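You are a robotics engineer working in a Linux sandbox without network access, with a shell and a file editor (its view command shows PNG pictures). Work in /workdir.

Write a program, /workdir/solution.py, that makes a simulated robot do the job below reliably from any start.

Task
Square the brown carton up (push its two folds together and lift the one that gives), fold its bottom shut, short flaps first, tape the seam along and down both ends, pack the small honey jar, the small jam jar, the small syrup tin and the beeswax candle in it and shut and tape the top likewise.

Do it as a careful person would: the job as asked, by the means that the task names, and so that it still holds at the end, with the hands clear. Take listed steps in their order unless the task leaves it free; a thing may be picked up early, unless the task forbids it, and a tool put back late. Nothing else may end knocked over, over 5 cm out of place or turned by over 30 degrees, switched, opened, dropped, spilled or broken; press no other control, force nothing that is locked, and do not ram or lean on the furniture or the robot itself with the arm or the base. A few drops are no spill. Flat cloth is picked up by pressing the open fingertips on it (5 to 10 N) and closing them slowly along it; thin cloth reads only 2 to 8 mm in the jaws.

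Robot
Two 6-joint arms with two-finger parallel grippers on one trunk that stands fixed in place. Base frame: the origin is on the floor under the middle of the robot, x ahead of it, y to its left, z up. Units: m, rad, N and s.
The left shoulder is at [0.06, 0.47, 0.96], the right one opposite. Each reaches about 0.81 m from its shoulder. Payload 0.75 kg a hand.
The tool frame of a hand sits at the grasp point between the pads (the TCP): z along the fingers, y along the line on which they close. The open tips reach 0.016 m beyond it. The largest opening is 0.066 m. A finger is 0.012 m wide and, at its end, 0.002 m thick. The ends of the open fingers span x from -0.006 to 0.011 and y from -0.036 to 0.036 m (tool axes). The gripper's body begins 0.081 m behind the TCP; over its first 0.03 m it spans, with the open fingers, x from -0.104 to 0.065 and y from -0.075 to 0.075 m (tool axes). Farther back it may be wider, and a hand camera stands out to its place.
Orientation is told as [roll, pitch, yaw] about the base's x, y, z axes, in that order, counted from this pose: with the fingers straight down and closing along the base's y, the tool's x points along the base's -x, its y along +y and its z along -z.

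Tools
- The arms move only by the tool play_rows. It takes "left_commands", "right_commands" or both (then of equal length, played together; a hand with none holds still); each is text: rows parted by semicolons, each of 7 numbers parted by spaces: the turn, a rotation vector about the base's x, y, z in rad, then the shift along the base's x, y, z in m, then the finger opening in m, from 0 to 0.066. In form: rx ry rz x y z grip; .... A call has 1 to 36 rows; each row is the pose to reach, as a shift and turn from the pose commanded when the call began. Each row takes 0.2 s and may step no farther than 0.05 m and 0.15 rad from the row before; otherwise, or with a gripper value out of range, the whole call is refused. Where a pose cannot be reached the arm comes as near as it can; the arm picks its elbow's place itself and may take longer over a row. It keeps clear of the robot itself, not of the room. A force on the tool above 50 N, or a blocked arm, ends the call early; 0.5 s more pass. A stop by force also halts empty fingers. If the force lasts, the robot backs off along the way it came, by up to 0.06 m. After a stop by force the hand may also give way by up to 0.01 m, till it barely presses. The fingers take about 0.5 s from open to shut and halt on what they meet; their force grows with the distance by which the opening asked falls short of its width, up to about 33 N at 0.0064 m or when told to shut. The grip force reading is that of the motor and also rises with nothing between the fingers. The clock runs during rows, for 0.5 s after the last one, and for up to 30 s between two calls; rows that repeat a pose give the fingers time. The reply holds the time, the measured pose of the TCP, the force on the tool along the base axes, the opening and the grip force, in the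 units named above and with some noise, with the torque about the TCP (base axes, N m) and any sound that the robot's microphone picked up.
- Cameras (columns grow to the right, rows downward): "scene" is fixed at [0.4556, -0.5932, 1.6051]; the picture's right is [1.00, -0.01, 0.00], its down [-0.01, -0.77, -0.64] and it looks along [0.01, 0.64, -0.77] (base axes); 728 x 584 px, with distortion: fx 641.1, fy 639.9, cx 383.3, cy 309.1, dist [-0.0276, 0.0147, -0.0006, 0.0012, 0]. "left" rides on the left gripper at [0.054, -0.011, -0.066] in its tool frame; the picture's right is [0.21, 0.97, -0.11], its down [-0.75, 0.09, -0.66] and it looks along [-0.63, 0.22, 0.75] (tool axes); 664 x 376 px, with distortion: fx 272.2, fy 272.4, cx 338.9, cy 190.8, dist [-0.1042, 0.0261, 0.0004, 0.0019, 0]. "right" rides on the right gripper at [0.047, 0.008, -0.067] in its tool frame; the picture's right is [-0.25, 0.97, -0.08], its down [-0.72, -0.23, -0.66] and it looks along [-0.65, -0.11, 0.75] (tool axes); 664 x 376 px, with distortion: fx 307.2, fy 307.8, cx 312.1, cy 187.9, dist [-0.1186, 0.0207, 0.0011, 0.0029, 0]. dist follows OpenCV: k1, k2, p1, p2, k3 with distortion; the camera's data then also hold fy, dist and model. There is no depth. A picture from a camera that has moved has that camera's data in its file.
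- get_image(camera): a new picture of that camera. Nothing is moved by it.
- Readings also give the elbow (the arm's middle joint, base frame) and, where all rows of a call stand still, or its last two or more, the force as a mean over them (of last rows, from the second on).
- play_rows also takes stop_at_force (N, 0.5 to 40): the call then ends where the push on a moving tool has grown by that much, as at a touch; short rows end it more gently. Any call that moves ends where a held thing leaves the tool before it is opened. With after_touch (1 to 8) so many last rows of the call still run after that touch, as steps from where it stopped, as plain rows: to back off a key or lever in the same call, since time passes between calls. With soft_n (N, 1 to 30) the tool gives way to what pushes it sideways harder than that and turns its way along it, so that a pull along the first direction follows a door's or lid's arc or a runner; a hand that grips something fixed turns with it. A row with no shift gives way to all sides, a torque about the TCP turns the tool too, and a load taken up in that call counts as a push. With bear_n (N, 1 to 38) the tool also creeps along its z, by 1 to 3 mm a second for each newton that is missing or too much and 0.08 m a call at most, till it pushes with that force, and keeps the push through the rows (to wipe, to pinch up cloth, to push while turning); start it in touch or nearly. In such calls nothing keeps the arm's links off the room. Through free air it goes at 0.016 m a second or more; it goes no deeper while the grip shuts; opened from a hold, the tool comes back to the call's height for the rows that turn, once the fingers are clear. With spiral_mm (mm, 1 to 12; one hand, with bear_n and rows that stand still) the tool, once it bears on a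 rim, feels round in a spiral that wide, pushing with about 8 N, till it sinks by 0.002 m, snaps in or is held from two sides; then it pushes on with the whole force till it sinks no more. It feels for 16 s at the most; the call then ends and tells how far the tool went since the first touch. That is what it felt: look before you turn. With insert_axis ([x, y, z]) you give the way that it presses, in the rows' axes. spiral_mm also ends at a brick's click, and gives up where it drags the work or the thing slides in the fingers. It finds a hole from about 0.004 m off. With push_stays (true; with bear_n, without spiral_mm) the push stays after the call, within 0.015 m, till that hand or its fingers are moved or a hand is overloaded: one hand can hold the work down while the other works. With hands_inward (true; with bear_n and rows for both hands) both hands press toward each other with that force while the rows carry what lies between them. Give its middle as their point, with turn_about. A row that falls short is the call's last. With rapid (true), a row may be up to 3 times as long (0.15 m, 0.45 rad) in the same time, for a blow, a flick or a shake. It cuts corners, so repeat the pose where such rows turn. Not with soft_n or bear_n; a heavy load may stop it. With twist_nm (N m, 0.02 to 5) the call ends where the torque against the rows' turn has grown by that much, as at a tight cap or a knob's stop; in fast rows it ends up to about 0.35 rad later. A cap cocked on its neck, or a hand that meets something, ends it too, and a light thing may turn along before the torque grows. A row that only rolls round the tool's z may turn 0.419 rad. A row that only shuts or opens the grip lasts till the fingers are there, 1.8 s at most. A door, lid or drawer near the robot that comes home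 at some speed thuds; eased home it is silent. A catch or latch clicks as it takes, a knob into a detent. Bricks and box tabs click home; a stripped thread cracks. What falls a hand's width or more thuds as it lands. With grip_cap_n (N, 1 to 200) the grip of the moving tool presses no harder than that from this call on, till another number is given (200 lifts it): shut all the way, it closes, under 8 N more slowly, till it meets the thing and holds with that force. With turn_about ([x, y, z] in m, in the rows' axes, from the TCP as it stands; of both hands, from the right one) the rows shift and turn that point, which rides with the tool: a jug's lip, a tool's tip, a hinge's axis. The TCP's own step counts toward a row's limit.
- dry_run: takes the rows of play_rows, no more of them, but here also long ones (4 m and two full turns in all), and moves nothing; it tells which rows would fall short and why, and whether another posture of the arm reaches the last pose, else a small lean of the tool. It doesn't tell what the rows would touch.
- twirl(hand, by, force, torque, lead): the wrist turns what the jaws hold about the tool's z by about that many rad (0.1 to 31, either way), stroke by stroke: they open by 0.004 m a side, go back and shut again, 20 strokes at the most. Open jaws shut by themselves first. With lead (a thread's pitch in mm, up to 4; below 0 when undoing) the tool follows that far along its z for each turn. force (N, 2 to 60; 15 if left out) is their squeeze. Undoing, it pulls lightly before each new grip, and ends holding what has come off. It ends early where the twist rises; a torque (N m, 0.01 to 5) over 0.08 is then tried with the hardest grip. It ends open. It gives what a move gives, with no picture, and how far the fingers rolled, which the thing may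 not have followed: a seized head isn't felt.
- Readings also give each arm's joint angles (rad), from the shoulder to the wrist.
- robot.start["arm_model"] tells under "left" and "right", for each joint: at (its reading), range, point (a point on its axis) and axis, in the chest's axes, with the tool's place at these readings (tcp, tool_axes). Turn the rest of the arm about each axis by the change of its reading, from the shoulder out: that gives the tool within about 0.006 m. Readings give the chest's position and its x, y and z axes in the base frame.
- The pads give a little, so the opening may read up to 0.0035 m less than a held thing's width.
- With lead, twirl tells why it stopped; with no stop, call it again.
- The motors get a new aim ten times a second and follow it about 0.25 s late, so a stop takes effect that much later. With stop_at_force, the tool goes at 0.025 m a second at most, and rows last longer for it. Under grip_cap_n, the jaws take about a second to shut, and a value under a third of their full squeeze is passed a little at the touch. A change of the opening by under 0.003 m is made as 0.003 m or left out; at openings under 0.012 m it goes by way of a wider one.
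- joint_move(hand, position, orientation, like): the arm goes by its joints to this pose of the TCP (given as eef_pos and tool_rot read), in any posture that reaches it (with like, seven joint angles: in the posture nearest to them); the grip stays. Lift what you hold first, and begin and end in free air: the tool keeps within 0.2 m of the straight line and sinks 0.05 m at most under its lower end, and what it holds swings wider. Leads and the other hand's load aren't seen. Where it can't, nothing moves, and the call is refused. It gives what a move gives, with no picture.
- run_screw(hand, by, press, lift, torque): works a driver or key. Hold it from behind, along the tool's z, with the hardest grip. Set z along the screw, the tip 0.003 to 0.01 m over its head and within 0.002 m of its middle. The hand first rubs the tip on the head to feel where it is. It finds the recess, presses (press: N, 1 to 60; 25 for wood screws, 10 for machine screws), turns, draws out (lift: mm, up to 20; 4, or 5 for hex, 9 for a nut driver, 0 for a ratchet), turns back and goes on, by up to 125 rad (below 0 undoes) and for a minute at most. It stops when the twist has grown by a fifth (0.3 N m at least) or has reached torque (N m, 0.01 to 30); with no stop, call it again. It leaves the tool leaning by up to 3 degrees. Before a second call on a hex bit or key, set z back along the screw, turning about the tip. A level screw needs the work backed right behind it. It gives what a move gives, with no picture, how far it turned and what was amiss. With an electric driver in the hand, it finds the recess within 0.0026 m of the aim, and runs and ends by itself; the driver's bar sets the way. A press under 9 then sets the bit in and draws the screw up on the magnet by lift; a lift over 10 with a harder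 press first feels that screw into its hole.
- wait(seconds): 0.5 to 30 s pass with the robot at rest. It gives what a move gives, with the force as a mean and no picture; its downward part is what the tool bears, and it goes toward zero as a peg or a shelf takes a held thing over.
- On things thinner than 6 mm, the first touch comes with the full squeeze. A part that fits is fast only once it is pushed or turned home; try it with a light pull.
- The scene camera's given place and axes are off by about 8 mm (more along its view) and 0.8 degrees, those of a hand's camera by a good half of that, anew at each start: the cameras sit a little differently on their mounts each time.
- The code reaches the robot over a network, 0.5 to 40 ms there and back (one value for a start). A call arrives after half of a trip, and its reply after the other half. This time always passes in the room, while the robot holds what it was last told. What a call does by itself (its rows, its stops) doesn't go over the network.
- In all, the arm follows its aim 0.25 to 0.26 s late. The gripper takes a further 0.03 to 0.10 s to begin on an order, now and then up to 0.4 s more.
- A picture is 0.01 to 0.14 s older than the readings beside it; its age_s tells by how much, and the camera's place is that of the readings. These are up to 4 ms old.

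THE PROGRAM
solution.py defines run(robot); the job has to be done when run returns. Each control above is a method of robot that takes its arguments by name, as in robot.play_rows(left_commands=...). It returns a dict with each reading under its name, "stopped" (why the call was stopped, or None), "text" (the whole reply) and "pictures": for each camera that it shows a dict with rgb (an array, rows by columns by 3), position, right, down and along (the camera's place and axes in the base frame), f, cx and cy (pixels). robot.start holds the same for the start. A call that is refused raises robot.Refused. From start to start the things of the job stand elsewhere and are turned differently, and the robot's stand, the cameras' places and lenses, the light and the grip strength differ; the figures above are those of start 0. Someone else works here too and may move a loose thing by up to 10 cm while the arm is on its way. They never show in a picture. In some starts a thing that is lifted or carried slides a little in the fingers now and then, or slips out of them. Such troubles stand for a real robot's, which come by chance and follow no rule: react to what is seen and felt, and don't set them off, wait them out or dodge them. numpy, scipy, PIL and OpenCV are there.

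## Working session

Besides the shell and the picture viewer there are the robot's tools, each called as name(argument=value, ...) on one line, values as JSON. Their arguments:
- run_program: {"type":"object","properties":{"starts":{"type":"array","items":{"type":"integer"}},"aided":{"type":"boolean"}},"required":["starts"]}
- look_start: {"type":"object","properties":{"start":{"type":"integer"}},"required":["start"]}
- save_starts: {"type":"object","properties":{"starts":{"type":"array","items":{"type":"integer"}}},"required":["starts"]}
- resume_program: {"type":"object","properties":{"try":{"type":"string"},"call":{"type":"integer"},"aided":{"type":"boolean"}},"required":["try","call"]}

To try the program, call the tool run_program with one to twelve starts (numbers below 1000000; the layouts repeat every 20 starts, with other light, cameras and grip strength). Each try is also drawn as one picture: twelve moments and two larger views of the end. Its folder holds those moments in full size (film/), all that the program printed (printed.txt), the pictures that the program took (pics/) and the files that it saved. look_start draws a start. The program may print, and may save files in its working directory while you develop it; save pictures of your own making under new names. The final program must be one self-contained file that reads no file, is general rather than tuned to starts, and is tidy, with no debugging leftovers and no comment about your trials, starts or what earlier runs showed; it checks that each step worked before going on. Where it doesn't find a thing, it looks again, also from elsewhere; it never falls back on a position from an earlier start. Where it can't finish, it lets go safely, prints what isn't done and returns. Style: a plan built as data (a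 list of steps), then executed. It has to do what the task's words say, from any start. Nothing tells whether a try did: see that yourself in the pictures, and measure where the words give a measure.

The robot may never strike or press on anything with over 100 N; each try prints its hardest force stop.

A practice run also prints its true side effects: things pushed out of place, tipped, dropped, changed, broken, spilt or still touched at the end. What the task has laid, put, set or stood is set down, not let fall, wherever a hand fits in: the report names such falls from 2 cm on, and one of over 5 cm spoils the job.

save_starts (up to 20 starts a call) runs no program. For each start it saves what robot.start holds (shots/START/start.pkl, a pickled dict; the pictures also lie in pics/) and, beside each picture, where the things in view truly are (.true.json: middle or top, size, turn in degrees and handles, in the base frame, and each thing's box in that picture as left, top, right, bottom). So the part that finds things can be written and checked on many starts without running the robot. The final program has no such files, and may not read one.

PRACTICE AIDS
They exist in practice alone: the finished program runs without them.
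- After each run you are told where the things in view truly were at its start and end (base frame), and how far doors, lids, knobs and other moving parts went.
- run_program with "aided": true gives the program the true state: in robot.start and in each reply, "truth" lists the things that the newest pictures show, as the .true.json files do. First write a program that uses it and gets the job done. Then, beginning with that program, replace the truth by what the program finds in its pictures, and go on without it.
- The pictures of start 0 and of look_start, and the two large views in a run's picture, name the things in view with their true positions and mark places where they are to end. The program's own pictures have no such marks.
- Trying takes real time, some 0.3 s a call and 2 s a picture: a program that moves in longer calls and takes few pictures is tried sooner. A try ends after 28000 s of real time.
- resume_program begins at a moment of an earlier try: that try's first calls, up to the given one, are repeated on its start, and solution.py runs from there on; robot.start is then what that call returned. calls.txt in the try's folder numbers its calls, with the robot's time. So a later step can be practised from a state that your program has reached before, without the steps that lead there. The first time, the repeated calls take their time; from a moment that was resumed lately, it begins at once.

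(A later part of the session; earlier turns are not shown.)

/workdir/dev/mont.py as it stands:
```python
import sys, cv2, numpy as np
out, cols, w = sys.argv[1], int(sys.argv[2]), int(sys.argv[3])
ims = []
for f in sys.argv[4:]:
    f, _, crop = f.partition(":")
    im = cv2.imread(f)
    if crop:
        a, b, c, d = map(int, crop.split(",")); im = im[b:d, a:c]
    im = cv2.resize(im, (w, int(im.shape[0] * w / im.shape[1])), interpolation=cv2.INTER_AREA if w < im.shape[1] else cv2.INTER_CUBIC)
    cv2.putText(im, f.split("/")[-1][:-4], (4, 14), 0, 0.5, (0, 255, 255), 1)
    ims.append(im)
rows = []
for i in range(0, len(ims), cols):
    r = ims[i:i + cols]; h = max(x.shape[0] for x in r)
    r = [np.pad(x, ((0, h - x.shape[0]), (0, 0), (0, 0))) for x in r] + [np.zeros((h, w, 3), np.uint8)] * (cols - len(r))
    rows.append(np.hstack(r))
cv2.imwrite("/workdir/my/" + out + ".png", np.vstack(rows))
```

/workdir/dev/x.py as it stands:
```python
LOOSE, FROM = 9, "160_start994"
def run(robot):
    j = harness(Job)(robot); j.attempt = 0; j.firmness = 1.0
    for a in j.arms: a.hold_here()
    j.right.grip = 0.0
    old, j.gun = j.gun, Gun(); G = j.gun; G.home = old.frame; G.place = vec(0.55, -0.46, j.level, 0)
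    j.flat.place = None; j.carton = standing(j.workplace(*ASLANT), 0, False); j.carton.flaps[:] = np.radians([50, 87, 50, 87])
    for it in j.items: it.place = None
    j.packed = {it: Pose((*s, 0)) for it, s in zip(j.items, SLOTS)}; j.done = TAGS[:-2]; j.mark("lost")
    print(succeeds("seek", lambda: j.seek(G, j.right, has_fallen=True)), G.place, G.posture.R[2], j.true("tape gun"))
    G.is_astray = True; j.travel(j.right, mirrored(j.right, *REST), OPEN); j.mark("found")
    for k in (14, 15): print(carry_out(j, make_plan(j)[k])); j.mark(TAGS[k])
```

```bash
cd /workdir/dev; cut -c1-170 ../runs/164*/notes.txt | grep -v "^roll\|^easiest" | head -70
```

```text
MARK lost call 0 t=863.0
again 3 True ta0.96/0(0,1,1)
again 4 True ta0.92/0(0,1,2)
MARK found call 15 t=879.0
fit 0.81
track moved6 (0,0,0) yaw-0 sh1/2 fl(53,86,44,86)/(53,89,45,88)
MARK aslant call 21 t=885.9
again 2 True ta0.98/0(1,0,2)
picked tape gun right w0.022 score 0.98 32.9
laid from 0.26999999999999996
put tape gun (-5,-4,-8)
again 3 True ta0.91/0(0,-1,0)
again 4 True ta0.98/0(-1,-2,0)
again 2 True ta0.93/0(1,-1,0)
picked tape gun right w0.022 score 0.93 33.3
MARK gun call 66 t=975.8
fit 0.82
track moved1 (0,1,0) yaw-1 sh1/2 fl(52,86,44,86)/(53,89,46,88)
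sagged (8,31,93) F(2,-1,0) true(9,29,92) slip(2,3,-1)(0,0) carton(0,-1,0) g0
straighten_gun:2083 L(40,25,191) e(4,-1,-1) F(2,-1,4) R(20,63,333) e(1,0,3) F(1,-1,0) kt=46 ft=53 lt=89 lw=88 rb=90 rt=88
    (0,1,0) yaw-1 sh1/2
straight (7,31,92) F(-2,0,-2) true(5,31,92) slip(1,2,0)(-1,-1) carton(0,-1,0) g0
settled L(37,25,193) e(8,-2,0) F(3,-8,0) R(20,64,333) e(0,1,2) F(-2,0,-2) kt=46 ft=53 lt=89 lw=88 rb=90 rt=88
    (0,1,0) yaw-1 sh1/2
lay_tape:2184 L(-2,20,56) e(-10,-26,52) F(-6,-24,24) R(21,-331,113) e(1,1,2) F(-9,7,1) kt=90 ft=90 lt=90 lw=88 rb=90 rt=90
    (1,-1,0) yaw-1 sh1/1
MARK start call 79 t=1008.4
TEXT 80 heard: rip
TEXT 81 heard: rip
TEXT 82 heard: rip
TEXT 83 heard: rip
TEXT 86 heard: rip, rip
TEXT 88 heard: rip, rip, rip, rip
TEXT 89 heard: rip
lay_tape:2198 L(32,-17,57) e(-2,-25,57) F(0,-24,29) R(20,308,154) e(0,0,2) F(3,3,0) kt=90 ft=90 lt=90 lw=88 rb=90 rt=90
    (0,-1,0) yaw-1 sh1/2
TEXT 92 heard: rip
TEXT 93 heard: rip
TEXT 95 heard: rip, snap, rip
TEXT 98 heard: snap
MARK laid call 99 t=1063.8
hoisted 0.0000 (537,-481,934) F(10,2,-6) true(-200,-380,82) slip(3,0,-4)(4,0) carton(409,-72,839) g0
put tape gun (1,1,0)
fit 0.65
track moved0 (0,-1,0) yaw-1 sh1/2 fl(90,90,90,90)/(90,90,90,90)
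tape ######################### aim 0.0048
MARK tape:top call 112 t=1093.7
MARK clear call 116 t=1101.9
```

View /workdir/runs/164_start994/film.png

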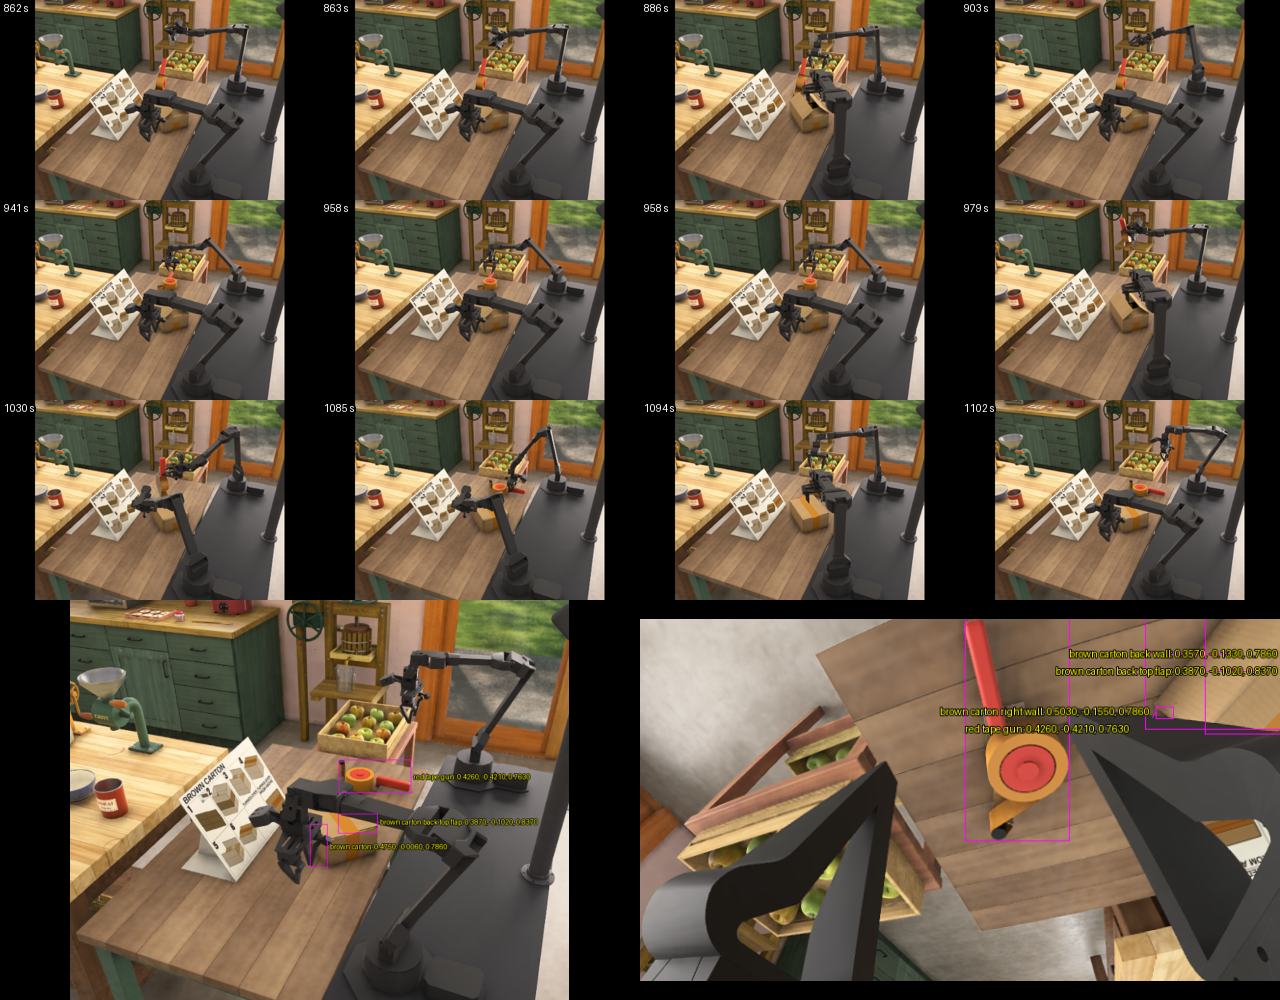

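```bash
cd /workdir/dev; cp x.py old/x_stand.py; sed -n '/^LOOSE/,$p' ../runs/162*/solution.py; cut -c1-160 ../runs/162*/notes.txt | head -30; cat ../runs/159_start993/printed.txt | head; sed -n 298,303p ../runs/159_start993/calls.txt | cut -c1-150
```

```text
LOOSE, FROM = 9, "160_start993"
def run(robot):
    j = harness(Job)(robot); j.attempt = 0; j.firmness = 1.0
    tin = j.items[2]; L = j.left
    j.flat.place = None; j.carton = standing(j.workplace(90, -0.055), 0, False); j.carton.flaps[[0, 2]] = rad(-11)
    for it in j.items[:2]: it.place = None
    j.packed = {j.items[0]: Pose((*SLOTS[0], 0)), j.items[1]: Pose((*SLOTS[1], 0))}
    j.items[3].place[:2] = (j.M @ vec(0.488, 0.375, 0.763))[:2]
    tin.home = tin.frame; j.mark("lost")
    print(succeeds("seek", lambda: j.seek(tin, L, has_fallen=True)), tin.place, tin.is_lying, j.true("syrup tin"))
    j.travel(L, mirrored(L, *REST), OPEN)
    print(carry_out(j, make_plan(j)[10]))
MARK lost call 0 t=615.1
TEXT 2 left hand out of reach, approached as far as the arm can: row 2 (row 2: joint 2 at its end (1 is at the shoulder); short by 0.011 m and 0.0 rad)
again 3 False sy0.00/0(-3,-23,-18)
again 4 True sy0.94/0(0,5,6)
TEXT 8 left hand out of reach, approached as far as the arm can: row 2 (row 2: joint 2 at its end (1 is at the shoulder); short by 0.013 m and 0.017 rad)
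easiest look -30 0
easiest look -10 -30
easiest look -10 0
TEXT 14 left hand out of reach, approached as far as the arm can: row 1 (row 1: joint 2 at its end (1 is at the shoulder); short by 0.005 m and 0.035 rad)
easiest look -10 15
again 4 False sy0.00/0(0,5,6)
again 5 True sy0.94/0(0,5,6)
easiest look -30 0
easiest look -10 -30
easiest look -10 0
easiest look -10 15
again 4 False sy0.00/0(0,5,6)
TEXT 26 stopped in row 4 (left hand): the force on the tool passed its limit at 61 N (the readings are from after the stop); the commanded pose is now the measu
TROUBLE seek [2560, 1556, 1323, 240, 278, 2477, 1301] the move was stopped in row 4 (left hand): the force on the tool passed its limit at 61 N 
easiest look 0 0
easiest look 0 0
fit 0.70
track moved6 (0,-1,0) yaw-0 sh2/2 fl(-11,0,-11,0)/(-11,0,-11,0)
again 2 False sy0.00/0(0,5,6)
again 3 True sy1.00/0(-8,-4,5)
easiest look -30 0
easiest look -10 -15
easiest look -10 0
easiest look -10 15
again 4 True sy0.86/0(-2,4,0)
Could not pack the syrup tin: the move was stopped in row 5 (left hand): the held thing left the tool; the commanded pose is now the measured one
Could not take the hands clear: the syrup tin is not to be seen
Could not pack the syrup tin: there is no room to set the syrup tin aside
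Could not pack the syrup tin: there is no room to set the syrup tin aside
Could not pack the syrup tin: there is no room to set the syrup tin aside
Could not pack the syrup tin: there is no room to set the syrup tin aside
Not done: pack the syrup tin; pack the candle; fold the top's first short flap; fold the top's other flaps; tape the top; take the hands clear
298 611.4 s play_rows
299 612.4 s play_rows
300 614.4 s play_rows
301 615.1 s play_rows
302 615.1 s get_image
303 617.7 s play_rows
```

```bash
cd /workdir/dev; sed -n '/^LOOSE/,$p' ../runs/162*/solution.py | sed 's/^    tin = j.items\[2\]; L = j.left/    for a in j.arms: a.hold_here()\n&/' > x.py; ./mkx x.py
```

```text
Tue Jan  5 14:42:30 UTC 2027
```

resume_program(try="159_start993", call=301, aided=true)

```text
start 993: the program ran to its end; ended at 677 s after 53 calls; force stops 0; side effects: none; picture: runs/165_start993/film.png
truly, at the start (base frame, m): brown carton middle [0.444, 0.042, 0.735], turned -107.0 degrees; small honey jar middle [0.374, -0.336, 0.767], turned 171.0 degrees; brown carton inside top [0.402, 0.055, 0.821], turned -107.0 degrees; small jam jar middle [0.673, -0.358, 0.764], turned -95.0 degrees; small syrup tin middle [0.667, 0.221, 0.768], turned -142.0 degrees; beeswax candle middle [0.449, 0.247, 0.763], turned 96.0 degrees; brown carton back bottom flap middle [0.305, -0.094, 0.745], turned to 0.0 degrees (shut 90.0, open 0.0); brown carton back wall middle [0.395, -0.121, 0.745], turned to 178.0 degrees (shut 90.0, open 0.0); brown carton left bottom flap middle [0.368, 0.101, 0.742], turned to 0.0 degrees (shut 90.0, open 0.0); brown carton front bottom flap middle [0.355, 0.069, 0.735], turned to 0.0 degrees (shut 90.0, open 0.0); brown carton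 left wall middle [0.455, 0.075, 0.742], turned to 2.0 degrees (shut 90.0, open 0.0); brown carton back top flap middle [0.485, -0.148, 0.745], turned to 0.0 degrees (shut 90.0, open 0.0); brown carton left top flap middle [0.541, 0.049, 0.742], turned to 0.0 degrees (shut 90.0, open 0.0); brown carton front top flap middle [0.534, 0.014, 0.735], turned to 0.0 degrees (shut 90.0, open 0.0)
truly, at the end (base frame, m): brown carton middle [0.5, -0.058, 0.785], turned -92.0 degrees; small honey jar middle [0.458, -0.136, 0.774], turned 37.0 degrees; brown carton inside top [0.414, -0.055, 0.741], turned -92.0 degrees; small jam jar middle [0.378, -0.113, 0.771], turned 98.0 degrees; small syrup tin middle [0.447, -0.055, 0.772], turned -135.0 degrees; beeswax candle middle [0.488, 0.375, 0.763], turned 96.0 degrees; brown carton left top flap middle [0.418, 0.063, 0.875], turned to 0.0 degrees (shut 90.0, open 0.0); brown carton right top flap middle [0.409, -0.18, 0.875], turned to -0.0 degrees (shut 90.0, open 0.0); brown carton back top flap middle [0.318, -0.058, 0.878], turned to -11.0 degrees (shut 90.0, open 0.0); brown carton left wall middle [0.418, 0.063, 0.785], turned to 87.8 degrees (shut 90.0, open 0.0); brown carton right wall middle [0.409, -0.18, 0.785], turned to 87.8 degrees (shut 90.0, open 0.0); brown carton back wall middle [0.327, -0.059, 0.785], turned to 92.2 degrees (shut 90.0, open 0.0); brown carton front top flap middle [0.508, -0.059, 0.878], turned to -10.7 degrees (shut 90.0, open 0.0); brown carton left bottom flap middle [0.418, 0.02, 0.739], turned to 89.9 degrees (shut 90.0, open 0.0); brown carton right bottom flap middle [0.409, -0.137, 0.739], turned to 89.9 degrees (shut 90.0, open 0.0); brown carton back bottom flap middle [0.37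, -0.06, 0.735], turned to 90.2 degrees (shut 90.0, open 0.0)
truly, parts that move: brown carton back bottom flap turns from 90 (shut) to 0 (open) degrees: 0 at the start, 0 to 90.2 on the way, 90.2 at the end; brown carton back wall turns from 90 (shut) to 0 (open) degrees: 178 at the start, 92.2 to 178 on the way, 92.2 at the end; brown carton left bottom flap turns from 90 (shut) to 0 (open) degrees: 0 at the start, 0 to 89.9 on the way, 89.9 at the end; brown carton front bottom flap turns from 90 (shut) to 0 (open) degrees: 0 at the start, 0 to 90.2 on the way, 90.2 at the end; brown carton left wall turns from 90 (shut) to 0 (open) degrees: 2 at the start, 2 to 87.8 on the way, 87.8 at the end; brown carton back top flap turns from 90 (shut) to 0 (open) degrees: 0 at the start, -11 to 0 on the way, -11 at the end; brown carton left top flap turns from 90 (shut) to 0 (open) degrees: 0 at the start, 0 to 0 on the way, 0 at the end; brown carton front top flap turns from 90 (shut) to 0 (open) degrees: 0 at the start, -10.7 to 0 on the way, -10.7 at the end
resumed 160_start993 survey 0.5411
True [0.679 0.203 0.733 1.01 ] False {'name': 'small syrup tin', 'centre': [0.68, 0.201, 0.768], 'size': [0.052, 0.036, 0.071], 'yaw': -125.0, 'tilt': 0, 'foot_top_z': [0.733, 0.804]}
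True
```

```bash
cd /workdir/dev; cut -c1-170 ../runs/165*/notes.txt | head -60
```

```text
MARK lost call 0 t=615.1
again 3 True sy0.94/0(-1,2,1)
easiest look -30 0
easiest look -10 -30
easiest look -10 0
easiest look -10 15
again 4 True sy0.85/0(-1,3,3)
easiest look 0 0
easiest look 0 0
fit 0.70
track moved5 (0,0,0) yaw0 sh2/2 fl(-11,0,-11,0)/(-11,0,-11,0)
again 2 False sy0.64/0(-1,3,3)
again 3 True sy0.85/0(-1,2,1)
again 2 True sy0.73/0(-1,2,-2)
picked syrup tin left w0.052 score 0.73 32.9
put syrup tin (-2,2,-3)
MARK put call 47 t=670.9
easiest look 0 0
easiest look 0 0
fit 0.69
track moved0 (0,-1,0) yaw-0 sh2/2 fl(-11,0,-11,0)/(-11,0,-11,0)
```

```bash
cd /workdir/dev; ./mkf; ./ck; cp ../solution.py old/final_h.py; mkdir -p old/v166; cp p[0-9]_*.py old/v166/; python3 -m py_compile ../solution.py
```

```text
2567 lines; longest [120, 120, 120, 120, 120]
unused []
undefined set()
['print(f"Could not {name}: {trouble}")', 'print("Not done: " + "; ".join(step.name for step in undone) if undone else "The']
```

run_program(starts=[1000,1001,1002,1003,1004,1005,1006,1007,1008,1009])

```text
start 1000: the program ran to its end; ended at 1118 s after 543 calls; force stops 0; side effects: none; picture: runs/166_start1000/film.png
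truly, at the start (base frame, m): brown carton middle [0.456, 0.081, 0.743], turned -80.0 degrees; small honey jar middle [0.403, 0.283, 0.775], turned 103.0 degrees; brown carton inside top [0.412, 0.073, 0.829], turned -80.0 degrees; small jam jar middle [0.425, -0.256, 0.772], turned 124.0 degrees; small syrup tin middle [0.517, 0.371, 0.776], turned 4.0 degrees; beeswax candle middle [0.571, -0.24, 0.769], turned -100.0 degrees; brown carton back bottom flap middle [0.392, -0.102, 0.753], turned to 0.0 degrees (shut 90.0, open 0.0); brown carton right bottom flap middle [0.402, -0.136, 0.746], turned to -0.0 degrees (shut 90.0, open 0.0); brown carton back wall middle [0.485, -0.087, 0.753], turned to 178.0 degrees (shut 90.0, open 0.0); brown carton left bottom flap middle [0.362, 0.101, 0.75], turned to 0.0 degrees (shut 90.0, open 0.0); brown carton right wall middle [0.491, -0.121, 0.746], turned to 2.0 degrees (shut 90.0, open 0.0); brown carton left wall middle [0.451, 0.116, 0.75], turned to 2.0 degrees (shut 90.0, open 0.0); brown carton front bottom flap middle [0.364, 0.065, 0.743], turned to 0.0 degrees (shut 90.0, open 0.0); brown carton left top flap middle [0.539, 0.131, 0.75], turned to 0.0 degrees (shut 90.0, open 0.0); brown carton back top flap middle [0.577, -0.071, 0.753], turned to 0.0 degrees (shut 90.0, open 0.0); brown carton front top flap middle [0.549, 0.097, 0.743], turned to 0.0 degrees (shut 90.0, open 0.0)
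truly, at the end (base frame, m): brown carton middle [0.478, -0.009, 0.793], turned -48.0 degrees; brown carton back wall middle [0.353, -0.13, 0.793], turned to 92.3 degrees (shut 90.0, open 0.0); brown carton back top flap middle [0.385, -0.101, 0.844], turned to 90.2 degrees (shut 90.0, open 0.0); brown carton right top flap middle [0.466, -0.129, 0.84], turned to 90.0 degrees (shut 90.0, open 0.0); brown carton right wall middle [0.496, -0.161, 0.793], turned to 87.7 degrees (shut 90.0, open 0.0)
truly, parts that move: brown carton back bottom flap turns from 90 (shut) to 0 (open) degrees: 0 at the start, -1.3 to 90.3 on the way, 90 at the end; brown carton right bottom flap turns from 90 (shut) to 0 (open) degrees: -0 at the start, -0 to 98.4 on the way, 89.7 at the end; brown carton back wall turns from 90 (shut) to 0 (open) degrees: 178 at the start, 85.2 to 178 on the way, 92.3 at the end; brown carton left bottom flap turns from 90 (shut) to 0 (open) degrees: 0 at the start, 0 to 130.2 on the way, 89.7 at the end; brown carton right wall turns from 90 (shut) to 0 (open) degrees: 2 at the start, 2 to 94.8 on the way, 87.7 at the end; brown carton left wall turns from 90 (shut) to 0 (open) degrees: 2 at the start, 2 to 94.8 on the way, 87.7 at the end; brown carton front bottom flap turns from 90 (shut) to 0 (open) degrees: 0 at the start, -1.2 to 90.3 on the way, 90 at the end; brown carton left top flap turns from 90 (shut) to 0 (open) degrees: 0 at the start, 0 to 148.8 on the way, 90 at the end
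The job is done.

start 1001: the program ran to its end; ended at 1005 s after 483 calls; force stops 0; side effects: none; picture: runs/166_start1001/film.png
truly, at the start (base frame, m): brown carton middle [0.487, 0.015, 0.733], turned -91.0 degrees; small honey jar middle [0.301, -0.303, 0.765], turned -161.0 degrees; brown carton inside top [0.443, 0.015, 0.819], turned -91.0 degrees; small jam jar middle [0.469, 0.222, 0.762], turned 89.0 degrees; small syrup tin middle [0.363, 0.241, 0.766], turned 18.0 degrees; beeswax candle middle [0.487, -0.315, 0.76], turned 67.0 degrees; brown carton back bottom flap middle [0.391, -0.154, 0.742], turned to 0.0 degrees (shut 90.0, open 0.0); brown carton back wall middle [0.485, -0.155, 0.742], turned to 178.0 degrees (shut 90.0, open 0.0); brown carton front bottom flap middle [0.394, 0.016, 0.733], turned to 0.0 degrees (shut 90.0, open 0.0); brown carton left bottom flap middle [0.398, 0.051, 0.74], turned to 0.0 degrees (shut 90.0, open 0.0); brown carton left wall middle [0.488, 0.05, 0.74], turned to 2.0 degrees (shut 90.0, open 0.0); brown carton back top flap middle [0.579, -0.156, 0.742], turned to 0.0 degrees (shut 90.0, open 0.0); brown carton front top flap middle [0.581, 0.013, 0.733], turned to 0.0 degrees (shut 90.0, open 0.0); brown carton left top flap middle [0.578, 0.049, 0.74], turned to 0.0 degrees (shut 90.0, open 0.0)
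truly, at the end (base frame, m): brown carton middle [0.463, -0.006, 0.783], turned -47.0 degrees; red tape gun middle [0.506, -0.488, 0.76], turned -30.0 degrees; brown carton back wall middle [0.337, -0.126, 0.783], turned to 90.6 degrees (shut 90.0, open 0.0); brown carton back top flap middle [0.369, -0.096, 0.834], turned to 90.2 degrees (shut 90.0, open 0.0); brown carton right wall middle [0.483, -0.155, 0.783], turned to 89.4 degrees (shut 90.0, open 0.0)
truly, parts that move: brown carton back bottom flap turns from 90 (shut) to 0 (open) degrees: 0 at the start, -1.7 to 90.3 on the way, 90 at the end; brown carton back wall turns from 90 (shut) to 0 (open) degrees: 178 at the start, 83.9 to 178 on the way, 90.6 at the end; brown carton front bottom flap turns from 90 (shut) to 0 (open) degrees: 0 at the start, -1.5 to 90.3 on the way, 90 at the end; brown carton left bottom flap turns from 90 (shut) to 0 (open) degrees: 0 at the start, 0 to 148.8 on the way, 89.7 at the end; brown carton left wall turns from 90 (shut) to 0 (open) degrees: 2 at the start, 2 to 96.1 on the way, 89.4 at the end; brown carton back top flap turns from 90 (shut) to 0 (open) degrees: 0 at the start, -10.9 to 90.3 on the way, 90.2 at the end; brown carton front top flap turns from 90 (shut) to 0 (open) degrees: 0 at the start, -11.8 to 90.3 on the way, 90.3 at the end; brown carton left top flap turns from 90 (shut) to 0 (open) degrees: 0 at the start, 0 to 149.1 on the way, 90 at the end
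The job is done.

start 1002: the program ran to its end; ended at 1088 s after 535 calls; force stops 0; side effects: none; picture: runs/166_start1002/film.png
truly, at the start (base frame, m): small honey jar middle [0.534, 0.169, 0.765], turned -66.0 degrees; brown carton inside top [0.365, 0.038, 0.819], turned -103.0 degrees; small jam jar middle [0.449, -0.395, 0.762], turned 15.0 degrees; small syrup tin middle [0.36, 0.229, 0.766], turned 24.0 degrees; beeswax candle middle [0.287, -0.338, 0.759], turned -17.0 degrees; brown carton left bottom flap middle [0.329, 0.083, 0.739], turned to 0.0 degrees (shut 90.0, open 0.0); brown carton left wall middle [0.417, 0.062, 0.739], turned to 2.0 degrees (shut 90.0, open 0.0); brown carton front bottom flap middle [0.317, 0.05, 0.732], turned to 0.0 degrees (shut 90.0, open 0.0); brown carton left top flap middle [0.504, 0.042, 0.739], turned to 0.0 degrees (shut 90.0, open 0.0); brown carton back bottom flap middle [0.279, -0.116, 0.742], turned to 0.0 degrees (shut 90.0, open 0.0); brown carton front top flap middle [0.5, 0.007, 0.732], turned to 0.0 degrees (shut 90.0, open 0.0); brown carton back wall middle [0.37, -0.137, 0.742], turned to 178.0 degrees (shut 90.0, open 0.0); brown carton back top flap middle [0.461, -0.159, 0.742], turned to 0.0 degrees (shut 90.0, open 0.0)
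truly, at the end (base frame, m): brown carton middle [0.423, -0.025, 0.783], turned -53.0 degrees; red tape gun middle [0.293, -0.506, 0.76], turned -51.0 degrees; brown carton right top flap middle [0.402, -0.143, 0.83], turned to 90.0 degrees (shut 90.0, open 0.0); brown carton back top flap middle [0.323, -0.109, 0.834], turned to 90.2 degrees (shut 90.0, open 0.0); brown carton right wall middle [0.43, -0.177, 0.783], turned to 87.7 degrees (shut 90.0, open 0.0); brown carton back wall middle [0.289, -0.135, 0.783], turned to 92.3 degrees (shut 90.0, open 0.0)
truly, parts that move: brown carton left bottom flap turns from 90 (shut) to 0 (open) degrees: 0 at the start, 0 to 146.9 on the way, 89.7 at the end; brown carton left wall turns from 90 (shut) to 0 (open) degrees: 2 at the start, 2 to 96.2 on the way, 87.7 at the end; brown carton front bottom flap turns from 90 (shut) to 0 (open) degrees: 0 at the start, -1 to 90.3 on the way, 90 at the end; brown carton left top flap turns from 90 (shut) to 0 (open) degrees: 0 at the start, 0 to 149.3 on the way, 90 at the end; brown carton back bottom flap turns from 90 (shut) to 0 (open) degrees: 0 at the start, -3.2 to 90.3 on the way, 90 at the end; brown carton front top flap turns from 90 (shut) to 0 (open) degrees: 0 at the start, -13.9 to 90.3 on the way, 90.3 at the end; brown carton back wall turns from 90 (shut) to 0 (open) degrees: 178 at the start, 83.8 to 178 on the way, 92.3 at the end; brown carton back top flap turns from 90 (shut) to 0 (open) degrees: 0 at the start, -11.3 to 90.3 on the way, 90.2 at the end
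Could not tape the top: the move was stopped in row 7 (right hand): the held thing left the tool; the commanded pose is now the measured one
Could not tape the top: the right hand cannot get at the tape gun
Could not tape the top: the right hand cannot get at the tape gun
Could not tape the top: the right hand cannot get at the tape gun
Could not tape the top: the right hand cannot get at the tape gun
Not done: tape the top; take the hands clear

start 1003: the program ran to its end; ended at 1025 s after 478 calls; force stops 0; side effects: none; picture: runs/166_start1003/film.png
truly, at the start (base frame, m): brown carton middle [0.443, 0.155, 0.739], turned -91.0 degrees; small honey jar middle [0.548, -0.183, 0.772], turned 129.0 degrees; brown carton inside top [0.398, 0.155, 0.826], turned -91.0 degrees; small jam jar middle [0.333, 0.387, 0.769], turned -74.0 degrees; small syrup tin middle [0.559, 0.342, 0.773], turned 150.0 degrees; beeswax candle middle [0.485, -0.194, 0.767], turned 71.0 degrees; brown carton back bottom flap middle [0.346, -0.014, 0.749], turned to 0.0 degrees (shut 90.0, open 0.0); brown carton right bottom flap middle [0.35, -0.049, 0.742], turned to -0.0 degrees (shut 90.0, open 0.0); brown carton back wall middle [0.44, -0.015, 0.749], turned to 178.0 degrees (shut 90.0, open 0.0); brown carton back top flap middle [0.534, -0.017, 0.749], turned to 0.0 degrees (shut 90.0, open 0.0); brown carton front bottom flap middle [0.349, 0.156, 0.739], turned to 0.0 degrees (shut 90.0, open 0.0); brown carton left bottom flap middle [0.354, 0.191, 0.746], turned to 0.0 degrees (shut 90.0, open 0.0); brown carton left wall middle [0.443, 0.19, 0.746], turned to 2.0 degrees (shut 90.0, open 0.0); brown carton front top flap middle [0.537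, 0.153, 0.739], turned to 0.0 degrees (shut 90.0, open 0.0); brown carton left top flap middle [0.533, 0.188, 0.746], turned to 0.0 degrees (shut 90.0, open 0.0); red tape gun middle [0.58, -0.313, 0.767], turned 22.0 degrees
truly, at the end (base frame, m): brown carton middle [0.466, -0.008, 0.79], turned -46.0 degrees; brown carton back wall middle [0.344, -0.131, 0.79], turned to 90.9 degrees (shut 90.0, open 0.0); brown carton back top flap middle [0.375, -0.101, 0.84], turned to 90.2 degrees (shut 90.0, open 0.0); red tape gun middle [0.573, -0.31, 0.767], turned 27.0 degrees
truly, parts that move: brown carton back bottom flap turns from 90 (shut) to 0 (open) degrees: 0 at the start, -1.5 to 90.3 on the way, 90 at the end; brown carton right bottom flap turns from 90 (shut) to 0 (open) degrees: -0 at the start, -0 to 101.5 on the way, 89.7 at the end; brown carton back wall turns from 90 (shut) to 0 (open) degrees: 178 at the start, 84.8 to 178 on the way, 90.9 at the end; brown carton back top flap turns from 90 (shut) to 0 (open) degrees: 0 at the start, -11.4 to 90.3 on the way, 90.2 at the end; brown carton front bottom flap turns from 90 (shut) to 0 (open) degrees: 0 at the start, 0 to 90.3 on the way, 90 at the end; brown carton left bottom flap turns from 90 (shut) to 0 (open) degrees: 0 at the start, 0 to 144.7 on the way, 89.7 at the end; brown carton left wall turns from 90 (shut) to 0 (open) degrees: 2 at the start, 2 to 95.2 on the way, 89.1 at the end; brown carton front top flap turns from 90 (shut) to 0 (open) degrees: 0 at the start, -13.3 to 90.3 on the way, 90.3 at the end
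The job is done.

start 1004: the program ran to its end; ended at 1040 s after 491 calls; force stops 0; side effects: none; picture: runs/166_start1004/film.png
truly, at the start (base frame, m): brown carton middle [0.47, 0.139, 0.745], turned -92.0 degrees; small honey jar middle [0.519, -0.234, 0.778], turned -9.0 degrees; brown carton inside top [0.426, 0.141, 0.832], turned -92.0 degrees; small jam jar middle [0.287, 0.295, 0.775], turned -81.0 degrees; small syrup tin middle [0.471, 0.381, 0.779], turned 126.0 degrees; beeswax candle middle [0.35, -0.257, 0.773], turned 48.0 degrees; brown carton back bottom flap middle [0.37, -0.027, 0.755], turned to 0.0 degrees (shut 90.0, open 0.0); brown carton back wall middle [0.464, -0.031, 0.755], turned to 178.0 degrees (shut 90.0, open 0.0); brown carton front bottom flap middle [0.376, 0.143, 0.745], turned to 0.0 degrees (shut 90.0, open 0.0); brown carton left bottom flap middle [0.382, 0.178, 0.752], turned to 0.0 degrees (shut 90.0, open 0.0); brown carton back top flap middle [0.557, -0.034, 0.755], turned to 0.0 degrees (shut 90.0, open 0.0); brown carton left wall middle [0.472, 0.174, 0.752], turned to 2.0 degrees (shut 90.0, open 0.0); brown carton front top flap middle [0.564, 0.136, 0.745], turned to 0.0 degrees (shut 90.0, open 0.0); brown carton left top flap middle [0.561, 0.171, 0.752], turned to 0.0 degrees (shut 90.0, open 0.0); carton leaflet middle [0.773, 0.009, 0.876], turned -86.0 degrees
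truly, at the end (base frame, m): brown carton middle [0.475, -0.014, 0.796], turned -51.0 degrees; red tape gun middle [0.482, -0.404, 0.773], turned 19.0 degrees; brown carton back wall middle [0.343, -0.126, 0.796], turned to 91.3 degrees (shut 90.0, open 0.0); brown carton back top flap middle [0.376, -0.099, 0.847], turned to 90.2 degrees (shut 90.0, open 0.0); brown carton right top flap middle [0.458, -0.132, 0.843], turned to 90.0 degrees (shut 90.0, open 0.0); brown carton right wall middle [0.486, -0.164, 0.796], turned to 88.7 degrees (shut 90.0, open 0.0)
truly, parts that move: brown carton back bottom flap turns from 90 (shut) to 0 (open) degrees: 0 at the start, -1.8 to 90.3 on the way, 90 at the end; brown carton back wall turns from 90 (shut) to 0 (open) degrees: 178 at the start, 84.4 to 178 on the way, 91.3 at the end; brown carton front bottom flap turns from 90 (shut) to 0 (open) degrees: 0 at the start, -1.5 to 90.3 on the way, 90 at the end; brown carton left bottom flap turns from 90 (shut) to 0 (open) degrees: 0 at the start, 0 to 130.6 on the way, 89.7 at the end; brown carton back top flap turns from 90 (shut) to 0 (open) degrees: 0 at the start, -11.6 to 90.3 on the way, 90.2 at the end; brown carton left wall turns from 90 (shut) to 0 (open) degrees: 2 at the start, 2 to 95.6 on the way, 88.7 at the end; brown carton front top flap turns from 90 (shut) to 0 (open) degrees: 0 at the start, -12.6 to 90.3 on the way, 90.3 at the end; brown carton left top flap turns from 90 (shut) to 0 (open) degrees: 0 at the start, 0 to 149.1 on the way, 90 at the end
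The job is done.

start 1005: the program ran to its end; ended at 982 s after 477 calls; force stops 0; side effects: none; picture: runs/166_start1005/film.png
truly, at the start (base frame, m): brown carton middle [0.454, -0.031, 0.742], turned -104.0 degrees; small honey jar middle [0.495, -0.432, 0.774], turned 9.0 degrees; brown carton inside top [0.411, -0.02, 0.829], turned -104.0 degrees; small jam jar middle [0.394, 0.175, 0.771], turned 138.0 degrees; small syrup tin middle [0.572, 0.195, 0.776], turned -62.0 degrees; beeswax candle middle [0.27, -0.387, 0.77], turned 114.0 degrees; brown carton left bottom flap middle [0.375, 0.025, 0.749], turned to 0.0 degrees (shut 90.0, open 0.0); brown carton front bottom flap middle [0.363, -0.008, 0.742], turned to 0.0 degrees (shut 90.0, open 0.0); brown carton left wall middle [0.463, 0.003, 0.749], turned to 2.0 degrees (shut 90.0, open 0.0); brown carton back wall middle [0.412, -0.196, 0.752], turned to 178.0 degrees (shut 90.0, open 0.0); brown carton back bottom flap middle [0.322, -0.173, 0.752], turned to 0.0 degrees (shut 90.0, open 0.0); brown carton back top flap middle [0.503, -0.218, 0.752], turned to 0.0 degrees (shut 90.0, open 0.0); brown carton left top flap middle [0.55, -0.019, 0.749], turned to 0.0 degrees (shut 90.0, open 0.0); brown carton front top flap middle [0.545, -0.054, 0.742], turned to 0.0 degrees (shut 90.0, open 0.0); red tape gun middle [0.395, -0.54, 0.769], turned -36.0 degrees; carton leaflet middle [0.754, -0.194, 0.873], turned -99.0 degrees
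truly, at the end (base frame, m): brown carton middle [0.472, -0.006, 0.792], turned -48.0 degrees; red tape gun middle [0.392, -0.541, 0.769], turned -36.0 degrees; brown carton back wall middle [0.347, -0.126, 0.792], turned to 91.9 degrees (shut 90.0, open 0.0); brown carton back top flap middle [0.379, -0.097, 0.843], turned to 90.2 degrees (shut 90.0, open 0.0); brown carton right top flap middle [0.461, -0.126, 0.839], turned to 90.0 degrees (shut 90.0, open 0.0); brown carton right wall middle [0.491, -0.157, 0.792], turned to 88.1 degrees (shut 90.0, open 0.0)
truly, parts that move: brown carton left bottom flap turns from 90 (shut) to 0 (open) degrees: 0 at the start, 0 to 138.2 on the way, 89.7 at the end; brown carton front bottom flap turns from 90 (shut) to 0 (open) degrees: 0 at the start, 0 to 90.3 on the way, 90 at the end; brown carton left wall turns from 90 (shut) to 0 (open) degrees: 2 at the start, 2 to 96.3 on the way, 88.1 at the end; brown carton back wall turns from 90 (shut) to 0 (open) degrees: 178 at the start, 83.7 to 178 on the way, 91.9 at the end; brown carton back bottom flap turns from 90 (shut) to 0 (open) degrees: 0 at the start, -1 to 90.3 on the way, 90 at the end; brown carton back top flap turns from 90 (shut) to 0 (open) degrees: 0 at the start, -11.3 to 90.3 on the way, 90.2 at the end; brown carton left top flap turns from 90 (shut) to 0 (open) degrees: 0 at the start, -0.1 to 148.4 on the way, 90 at the end; brown carton front top flap turns from 90 (shut) to 0 (open) degrees: 0 at the start, -11.9 to 90.3 on the way, 90.3 at the end
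The job is done.

start 1006: the program ran to its end; ended at 1007 s after 468 calls; force stops 0; side effects: none; picture: runs/166_start1006/film.png
truly, at the start (base frame, m): brown carton middle [0.445, 0.125, 0.74], turned -86.0 degrees; small honey jar middle [0.679, -0.189, 0.773], turned 143.0 degrees; brown carton inside top [0.4, 0.122, 0.827], turned -86.0 degrees; small jam jar middle [0.532, -0.221, 0.77], turned 24.0 degrees; small syrup tin middle [0.412, 0.323, 0.774], turned 88.0 degrees; beeswax candle middle [0.333, 0.426, 0.768], turned -18.0 degrees; brown carton back bottom flap middle [0.363, -0.051, 0.75], turned to 0.0 degrees (shut 90.0, open 0.0); brown carton left bottom flap middle [0.352, 0.153, 0.747], turned to 0.0 degrees (shut 90.0, open 0.0); brown carton left wall middle [0.442, 0.16, 0.747], turned to 2.0 degrees (shut 90.0, open 0.0); brown carton front bottom flap middle [0.351, 0.118, 0.74], turned to 0.0 degrees (shut 90.0, open 0.0); brown carton back wall middle [0.457, -0.045, 0.75], turned to 178.0 degrees (shut 90.0, open 0.0); brown carton left top flap middle [0.532, 0.166, 0.747], turned to 0.0 degrees (shut 90.0, open 0.0); brown carton front top flap middle [0.538, 0.132, 0.74], turned to 0.0 degrees (shut 90.0, open 0.0); brown carton back top flap middle [0.55, -0.038, 0.75], turned to 0.0 degrees (shut 90.0, open 0.0)
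truly, at the end (base frame, m): brown carton middle [0.464, -0.003, 0.791], turned -46.0 degrees; brown carton back wall middle [0.34, -0.125, 0.791], turned to 90.5 degrees (shut 90.0, open 0.0); brown carton back top flap middle [0.371, -0.095, 0.841], turned to 90.2 degrees (shut 90.0, open 0.0); brown carton right top flap middle [0.457, -0.121, 0.838], turned to 90.0 degrees (shut 90.0, open 0.0); brown carton right wall middle [0.487, -0.152, 0.791], turned to 89.5 degrees (shut 90.0, open 0.0); red tape gun middle [0.584, -0.347, 0.768], turned -24.0 degrees
truly, parts that move: brown carton back bottom flap turns from 90 (shut) to 0 (open) degrees: 0 at the start, -1.4 to 90.3 on the way, 90 at the end; brown carton left bottom flap turns from 90 (shut) to 0 (open) degrees: 0 at the start, 0 to 148.6 on the way, 89.7 at the end; brown carton left wall turns from 90 (shut) to 0 (open) degrees: 2 at the start, 2 to 97.6 on the way, 89.5 at the end; brown carton front bottom flap turns from 90 (shut) to 0 (open) degrees: 0 at the start, 0 to 90.3 on the way, 90 at the end; brown carton back wall turns from 90 (shut) to 0 (open) degrees: 178 at the start, 82.4 to 178 on the way, 90.5 at the end; brown carton left top flap turns from 90 (shut) to 0 (open) degrees: 0 at the start, 0 to 149.3 on the way, 90 at the end; brown carton front top flap turns from 90 (shut) to 0 (open) degrees: 0 at the start, -13.4 to 90.3 on the way, 90.3 at the end; brown carton back top flap turns from 90 (shut) to 0 (open) degrees: 0 at the start, -10.9 to 90.3 on the way, 90.2 at the end
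The job is done.

start 1007: the program ran to its end; ended at 985 s after 482 calls; force stops 0; side effects: none; picture: runs/166_start1007/film.png
truly, at the start (base frame, m): brown carton middle [0.435, 0.008, 0.743], turned -102.0 degrees; small honey jar middle [0.351, 0.247, 0.775], turned -174.0 degrees; brown carton inside top [0.392, 0.017, 0.829], turned -102.0 degrees; small jam jar middle [0.483, 0.26, 0.772], turned 170.0 degrees; small syrup tin middle [0.303, -0.389, 0.776], turned 125.0 degrees; beeswax candle middle [0.565, -0.293, 0.77], turned 32.0 degrees; brown carton back bottom flap middle [0.308, -0.139, 0.752], turned to 0.0 degrees (shut 90.0, open 0.0); brown carton back wall middle [0.4, -0.158, 0.752], turned to 178.0 degrees (shut 90.0, open 0.0); brown carton right bottom flap middle [0.305, -0.174, 0.746], turned to -0.0 degrees (shut 90.0, open 0.0); brown carton left bottom flap middle [0.354, 0.061, 0.75], turned to 0.0 degrees (shut 90.0, open 0.0); brown carton left wall middle [0.442, 0.042, 0.75], turned to 2.0 degrees (shut 90.0, open 0.0); brown carton front bottom flap middle [0.343, 0.027, 0.743], turned to 0.0 degrees (shut 90.0, open 0.0); brown carton back top flap middle [0.492, -0.178, 0.752], turned to 0.0 degrees (shut 90.0, open 0.0); brown carton left top flap middle [0.53, 0.024, 0.75], turned to 0.0 degrees (shut 90.0, open 0.0); brown carton front top flap middle [0.527, -0.011, 0.743], turned to 0.0 degrees (shut 90.0, open 0.0)
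truly, at the end (base frame, m): brown carton middle [0.472, -0.008, 0.793], turned -44.0 degrees; red tape gun middle [0.521, -0.477, 0.77], turned -62.0 degrees; brown carton back wall middle [0.354, -0.135, 0.793], turned to 91.3 degrees (shut 90.0, open 0.0); brown carton back top flap middle [0.384, -0.104, 0.844], turned to 90.2 degrees (shut 90.0, open 0.0)
truly, parts that move: brown carton back bottom flap turns from 90 (shut) to 0 (open) degrees: 0 at the start, -1 to 90.3 on the way, 90 at the end; brown carton back wall turns from 90 (shut) to 0 (open) degrees: 178 at the start, 82.2 to 178 on the way, 91.3 at the end; brown carton right bottom flap turns from 90 (shut) to 0 (open) degrees: -0 at the start, -0 to 101.5 on the way, 89.7 at the end; brown carton left bottom flap turns from 90 (shut) to 0 (open) degrees: 0 at the start, 0 to 147.9 on the way, 89.7 at the end; brown carton left wall turns from 90 (shut) to 0 (open) degrees: 2 at the start, 2 to 97.8 on the way, 88.7 at the end; brown carton front bottom flap turns from 90 (shut) to 0 (open) degrees: 0 at the start, 0 to 90.3 on the way, 90 at the end; brown carton back top flap turns from 90 (shut) to 0 (open) degrees: 0 at the start, -11.1 to 90.3 on the way, 90.2 at the end; brown carton left top flap turns from 90 (shut) to 0 (open) degrees: 0 at the start, 0 to 148.8 on the way, 90 at the end
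Could not pack the honey jar: need at least one array to concatenate
The job is done.

start 1008: the program ran to its end; ended at 1015 s after 474 calls; force stops 0; side effects: none; picture: runs/166_start1008/film.png
truly, at the start (base frame, m): brown carton middle [0.453, 0.035, 0.733], turned -101.0 degrees; small honey jar middle [0.37, -0.324, 0.765], turned -25.0 degrees; brown carton inside top [0.41, 0.044, 0.82], turned -101.0 degrees; small jam jar middle [0.614, 0.293, 0.762], turned -13.0 degrees; small syrup tin middle [0.603, 0.22, 0.767], turned 33.0 degrees; beeswax candle middle [0.602, -0.31, 0.76], turned -23.0 degrees; brown carton back bottom flap middle [0.329, -0.114, 0.743], turned to 0.0 degrees (shut 90.0, open 0.0); brown carton back wall middle [0.422, -0.131, 0.743], turned to 178.0 degrees (shut 90.0, open 0.0); brown carton front bottom flap middle [0.361, 0.053, 0.733], turned to 0.0 degrees (shut 90.0, open 0.0); brown carton left bottom flap middle [0.372, 0.087, 0.74], turned to 0.0 degrees (shut 90.0, open 0.0); brown carton back top flap middle [0.514, -0.149, 0.743], turned to 0.0 degrees (shut 90.0, open 0.0); brown carton left wall middle [0.46, 0.07, 0.74], turned to 2.0 degrees (shut 90.0, open 0.0)
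truly, at the end (base frame, m): brown carton middle [0.466, -0.005, 0.784], turned -46.0 degrees; red tape gun middle [0.446, -0.448, 0.76], turned 31.0 degrees; brown carton back wall middle [0.343, -0.128, 0.784], turned to 91.6 degrees (shut 90.0, open 0.0); brown carton back top flap middle [0.375, -0.099, 0.834], turned to 90.2 degrees (shut 90.0, open 0.0); brown carton right top flap middle [0.458, -0.124, 0.83], turned to 90.0 degrees (shut 90.0, open 0.0); brown carton right wall middle [0.489, -0.155, 0.784], turned to 88.4 degrees (shut 90.0, open 0.0)
truly, parts that move: brown carton back bottom flap turns from 90 (shut) to 0 (open) degrees: 0 at the start, -1.4 to 90.3 on the way, 90 at the end; brown carton back wall turns from 90 (shut) to 0 (open) degrees: 178 at the start, 84.8 to 178 on the way, 91.6 at the end; brown carton front bottom flap turns from 90 (shut) to 0 (open) degrees: 0 at the start, -1.3 to 90.3 on the way, 90 at the end; brown carton left bottom flap turns from 90 (shut) to 0 (open) degrees: 0 at the start, 0 to 132 on the way, 89.7 at the end; brown carton back top flap turns from 90 (shut) to 0 (open) degrees: 0 at the start, -11.3 to 90.3 on the way, 90.2 at the end; brown carton left wall turns from 90 (shut) to 0 (open) degrees: 2 at the start, 2 to 95.2 on the way, 88.4 at the end; brown carton right bottom flap turns from 90 (shut) to 0 (open) degrees: -0 at the start, -0 to 96 on the way, 89.7 at the end; brown carton right wall turns from 90 (shut) to 0 (open) degrees: 2 at the start, 2 to 95.2 on the way, 88.4 at the end
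The job is done.

start 1009: the program ran to its end; ended at 965 s after 472 calls; force stops 0; side effects: none; picture: runs/166_start1009/film.png
truly, at the start (base frame, m): brown carton middle [0.429, 0.01, 0.743], turned -112.0 degrees; small honey jar middle [0.387, 0.233, 0.775], turned -74.0 degrees; brown carton inside top [0.387, 0.027, 0.829], turned -112.0 degrees; small jam jar middle [0.466, 0.24, 0.772], turned -72.0 degrees; small syrup tin middle [0.367, -0.34, 0.776], turned -41.0 degrees; beeswax candle middle [0.488, -0.382, 0.771], turned 66.0 degrees; brown carton back bottom flap middle [0.277, -0.111, 0.752], turned to 0.0 degrees (shut 90.0, open 0.0); brown carton left bottom flap middle [0.359, 0.077, 0.749], turned to 0.0 degrees (shut 90.0, open 0.0); brown carton right bottom flap middle [0.267, -0.145, 0.746], turned to -0.0 degrees (shut 90.0, open 0.0); brown carton front bottom flap middle [0.342, 0.046, 0.743], turned to 0.0 degrees (shut 90.0, open 0.0); brown carton back wall middle [0.364, -0.147, 0.752], turned to 178.0 degrees (shut 90.0, open 0.0); brown carton left wall middle [0.442, 0.042, 0.749], turned to 2.0 degrees (shut 90.0, open 0.0); brown carton back top flap middle [0.451, -0.183, 0.752], turned to 0.0 degrees (shut 90.0, open 0.0); brown carton left top flap middle [0.525, 0.008, 0.749], turned to 0.0 degrees (shut 90.0, open 0.0); brown carton front top flap middle [0.515, -0.026, 0.743], turned to 0.0 degrees (shut 90.0, open 0.0)
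truly, at the end (base frame, m): brown carton middle [0.413, -0.017, 0.793], turned -52.0 degrees; red tape gun middle [0.48, -0.532, 0.77], turned -55.0 degrees; brown carton right top flap middle [0.394, -0.133, 0.84], turned to 90.0 degrees (shut 90.0, open 0.0); brown carton right wall middle [0.421, -0.167, 0.793], turned to 89.5 degrees (shut 90.0, open 0.0); brown carton back top flap middle [0.312, -0.099, 0.844], turned to 90.2 degrees (shut 90.0, open 0.0); brown carton back wall middle [0.278, -0.125, 0.793], turned to 90.5 degrees (shut 90.0, open 0.0)
truly, parts that move: brown carton back bottom flap turns from 90 (shut) to 0 (open) degrees: 0 at the start, -1.2 to 90.3 on the way, 90 at the end; brown carton left bottom flap turns from 90 (shut) to 0 (open) degrees: 0 at the start, 0 to 148.6 on the way, 89.7 at the end; brown carton right bottom flap turns from 90 (shut) to 0 (open) degrees: -0 at the start, -0 to 98.2 on the way, 89.7 at the end; brown carton front bottom flap turns from 90 (shut) to 0 (open) degrees: 0 at the start, -0.4 to 90.3 on the way, 90 at the end; brown carton back wall turns from 90 (shut) to 0 (open) degrees: 178 at the start, 82.8 to 178 on the way, 90.5 at the end; brown carton left wall turns from 90 (shut) to 0 (open) degrees: 2 at the start, 2 to 97.2 on the way, 89.5 at the end; brown carton back top flap turns from 90 (shut) to 0 (open) degrees: 0 at the start, -10.7 to 90.3 on the way, 90.2 at the end; brown carton left top flap turns from 90 (shut) to 0 (open) degrees: 0 at the start, 0 to 148.9 on the way, 90 at the end
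The job is done.
```

```bash
cd /workdir/dev; python3 mont.py a 5 380 ../runs/166_start*/film/11_*; grep -n "vstack\|concatenate\|hstack" p[0-9]*.py | cut -c1-170
```

```text
p2_flat.py:29:        drift = np.concatenate([(values - expected) / spreads for values, expected, spreads in unknowns])
p2_flat.py:78:        samples = np.vstack(tones) + camera.cast - CARD_TONE
p2_flat.py:151:        return np.concatenate([np.sum((view.project(frame @ points) - found) * weights, axis=1)
p3_things.py:57:            self.corners = np.vstack([stroke(a, b, round(norm(b - a) / 0.006) + 1)[1:] for a, b in zip(ends, ends[1:])])
p3_things.py:72:        rows = [np.hstack([middles + Z * self.high, along, out])[facing | (eye[2] > self.high)],
p3_things.py:73:                np.hstack([middles + Z * self.low, along, out])[facing | (eye[2] < self.low)]]
p3_things.py:76:        return np.vstack(rows)
p3_things.py:297:    rows = np.vstack([part.outline(frame.inv() @ view.pose.p) for part in thing.parts if part.shows])
p3_things.py:308:        return np.concatenate([np.sum((view.project(frame @ points, pose) - found) * weights, axis=1)
p3_things.py:321:        rays = frame @ np.vstack([part.corners + Z * part.low, part.corners + Z * part.high]) - eye
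p3_things.py:365:    samples = np.vstack([view.tones(pixels[view.holds(pixels)]) for view in votes.views for pixels in [view.project(rim)]])
p4_carton.py:135:    return np.hstack(fits)
p4_carton.py:169:        return np.concatenate([np.sum((view.project(points[good], pose) - found) * weights, axis=1)
p4_carton.py:200:    seam = np.vstack([stroke((0, -end, -0.022), (0, -end, -0.008), 3), stroke(Y * -0.11, Y * 0.11, 19), stroke((0, end, -0.012), (0, end, -0.038), 3)])
p5_robot.py:18:    half = np.vstack([FINGER_BALLS + (0, opening / 2, 0, 0), RAIL_BALLS])
p5_robot.py:19:    return carried(np.vstack([half, half * (1, -1, 1, 1), BODY_BALLS]), pose)
p5_robot.py:33:    return np.vstack([hand_balls(pose, opening), carried(arm.bulk, pose), links])
p5_robot.py:77:        return np.all(gaps(np.vstack([arm_balls(arm, q, opening) for q in between]), solids) >= needed)
p6_work.py:187:        return slack, np.vstack(balls)
p6_work.py:221:        balls = np.vstack([arm_balls(arm, arm.joints(backed(pose, back)), opening) for back in (0, 0.02, 0.05)])
p7_job.py:132:        return np.vstack([np.c_[frame @ spots, np.full(len(spots), 0.045)] for frame in frames]
p7_job.py:137:        wanted = np.vstack([self.sweep(arm, path)[1] for arm, path in paths.items()] + [self.working_room(), *more])
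p7_job.py:449:        right.bulk = np.vstack([carried(self.gun.balls, held @ self.gun.sagged(angle)) for angle in (0, 22, 45)])
p7_job.py:670:                balls = np.vstack([hand_balls(pose + Z * rise, width + 0.008) for rise in np.arange(0, 0.1, 0.015)])
```

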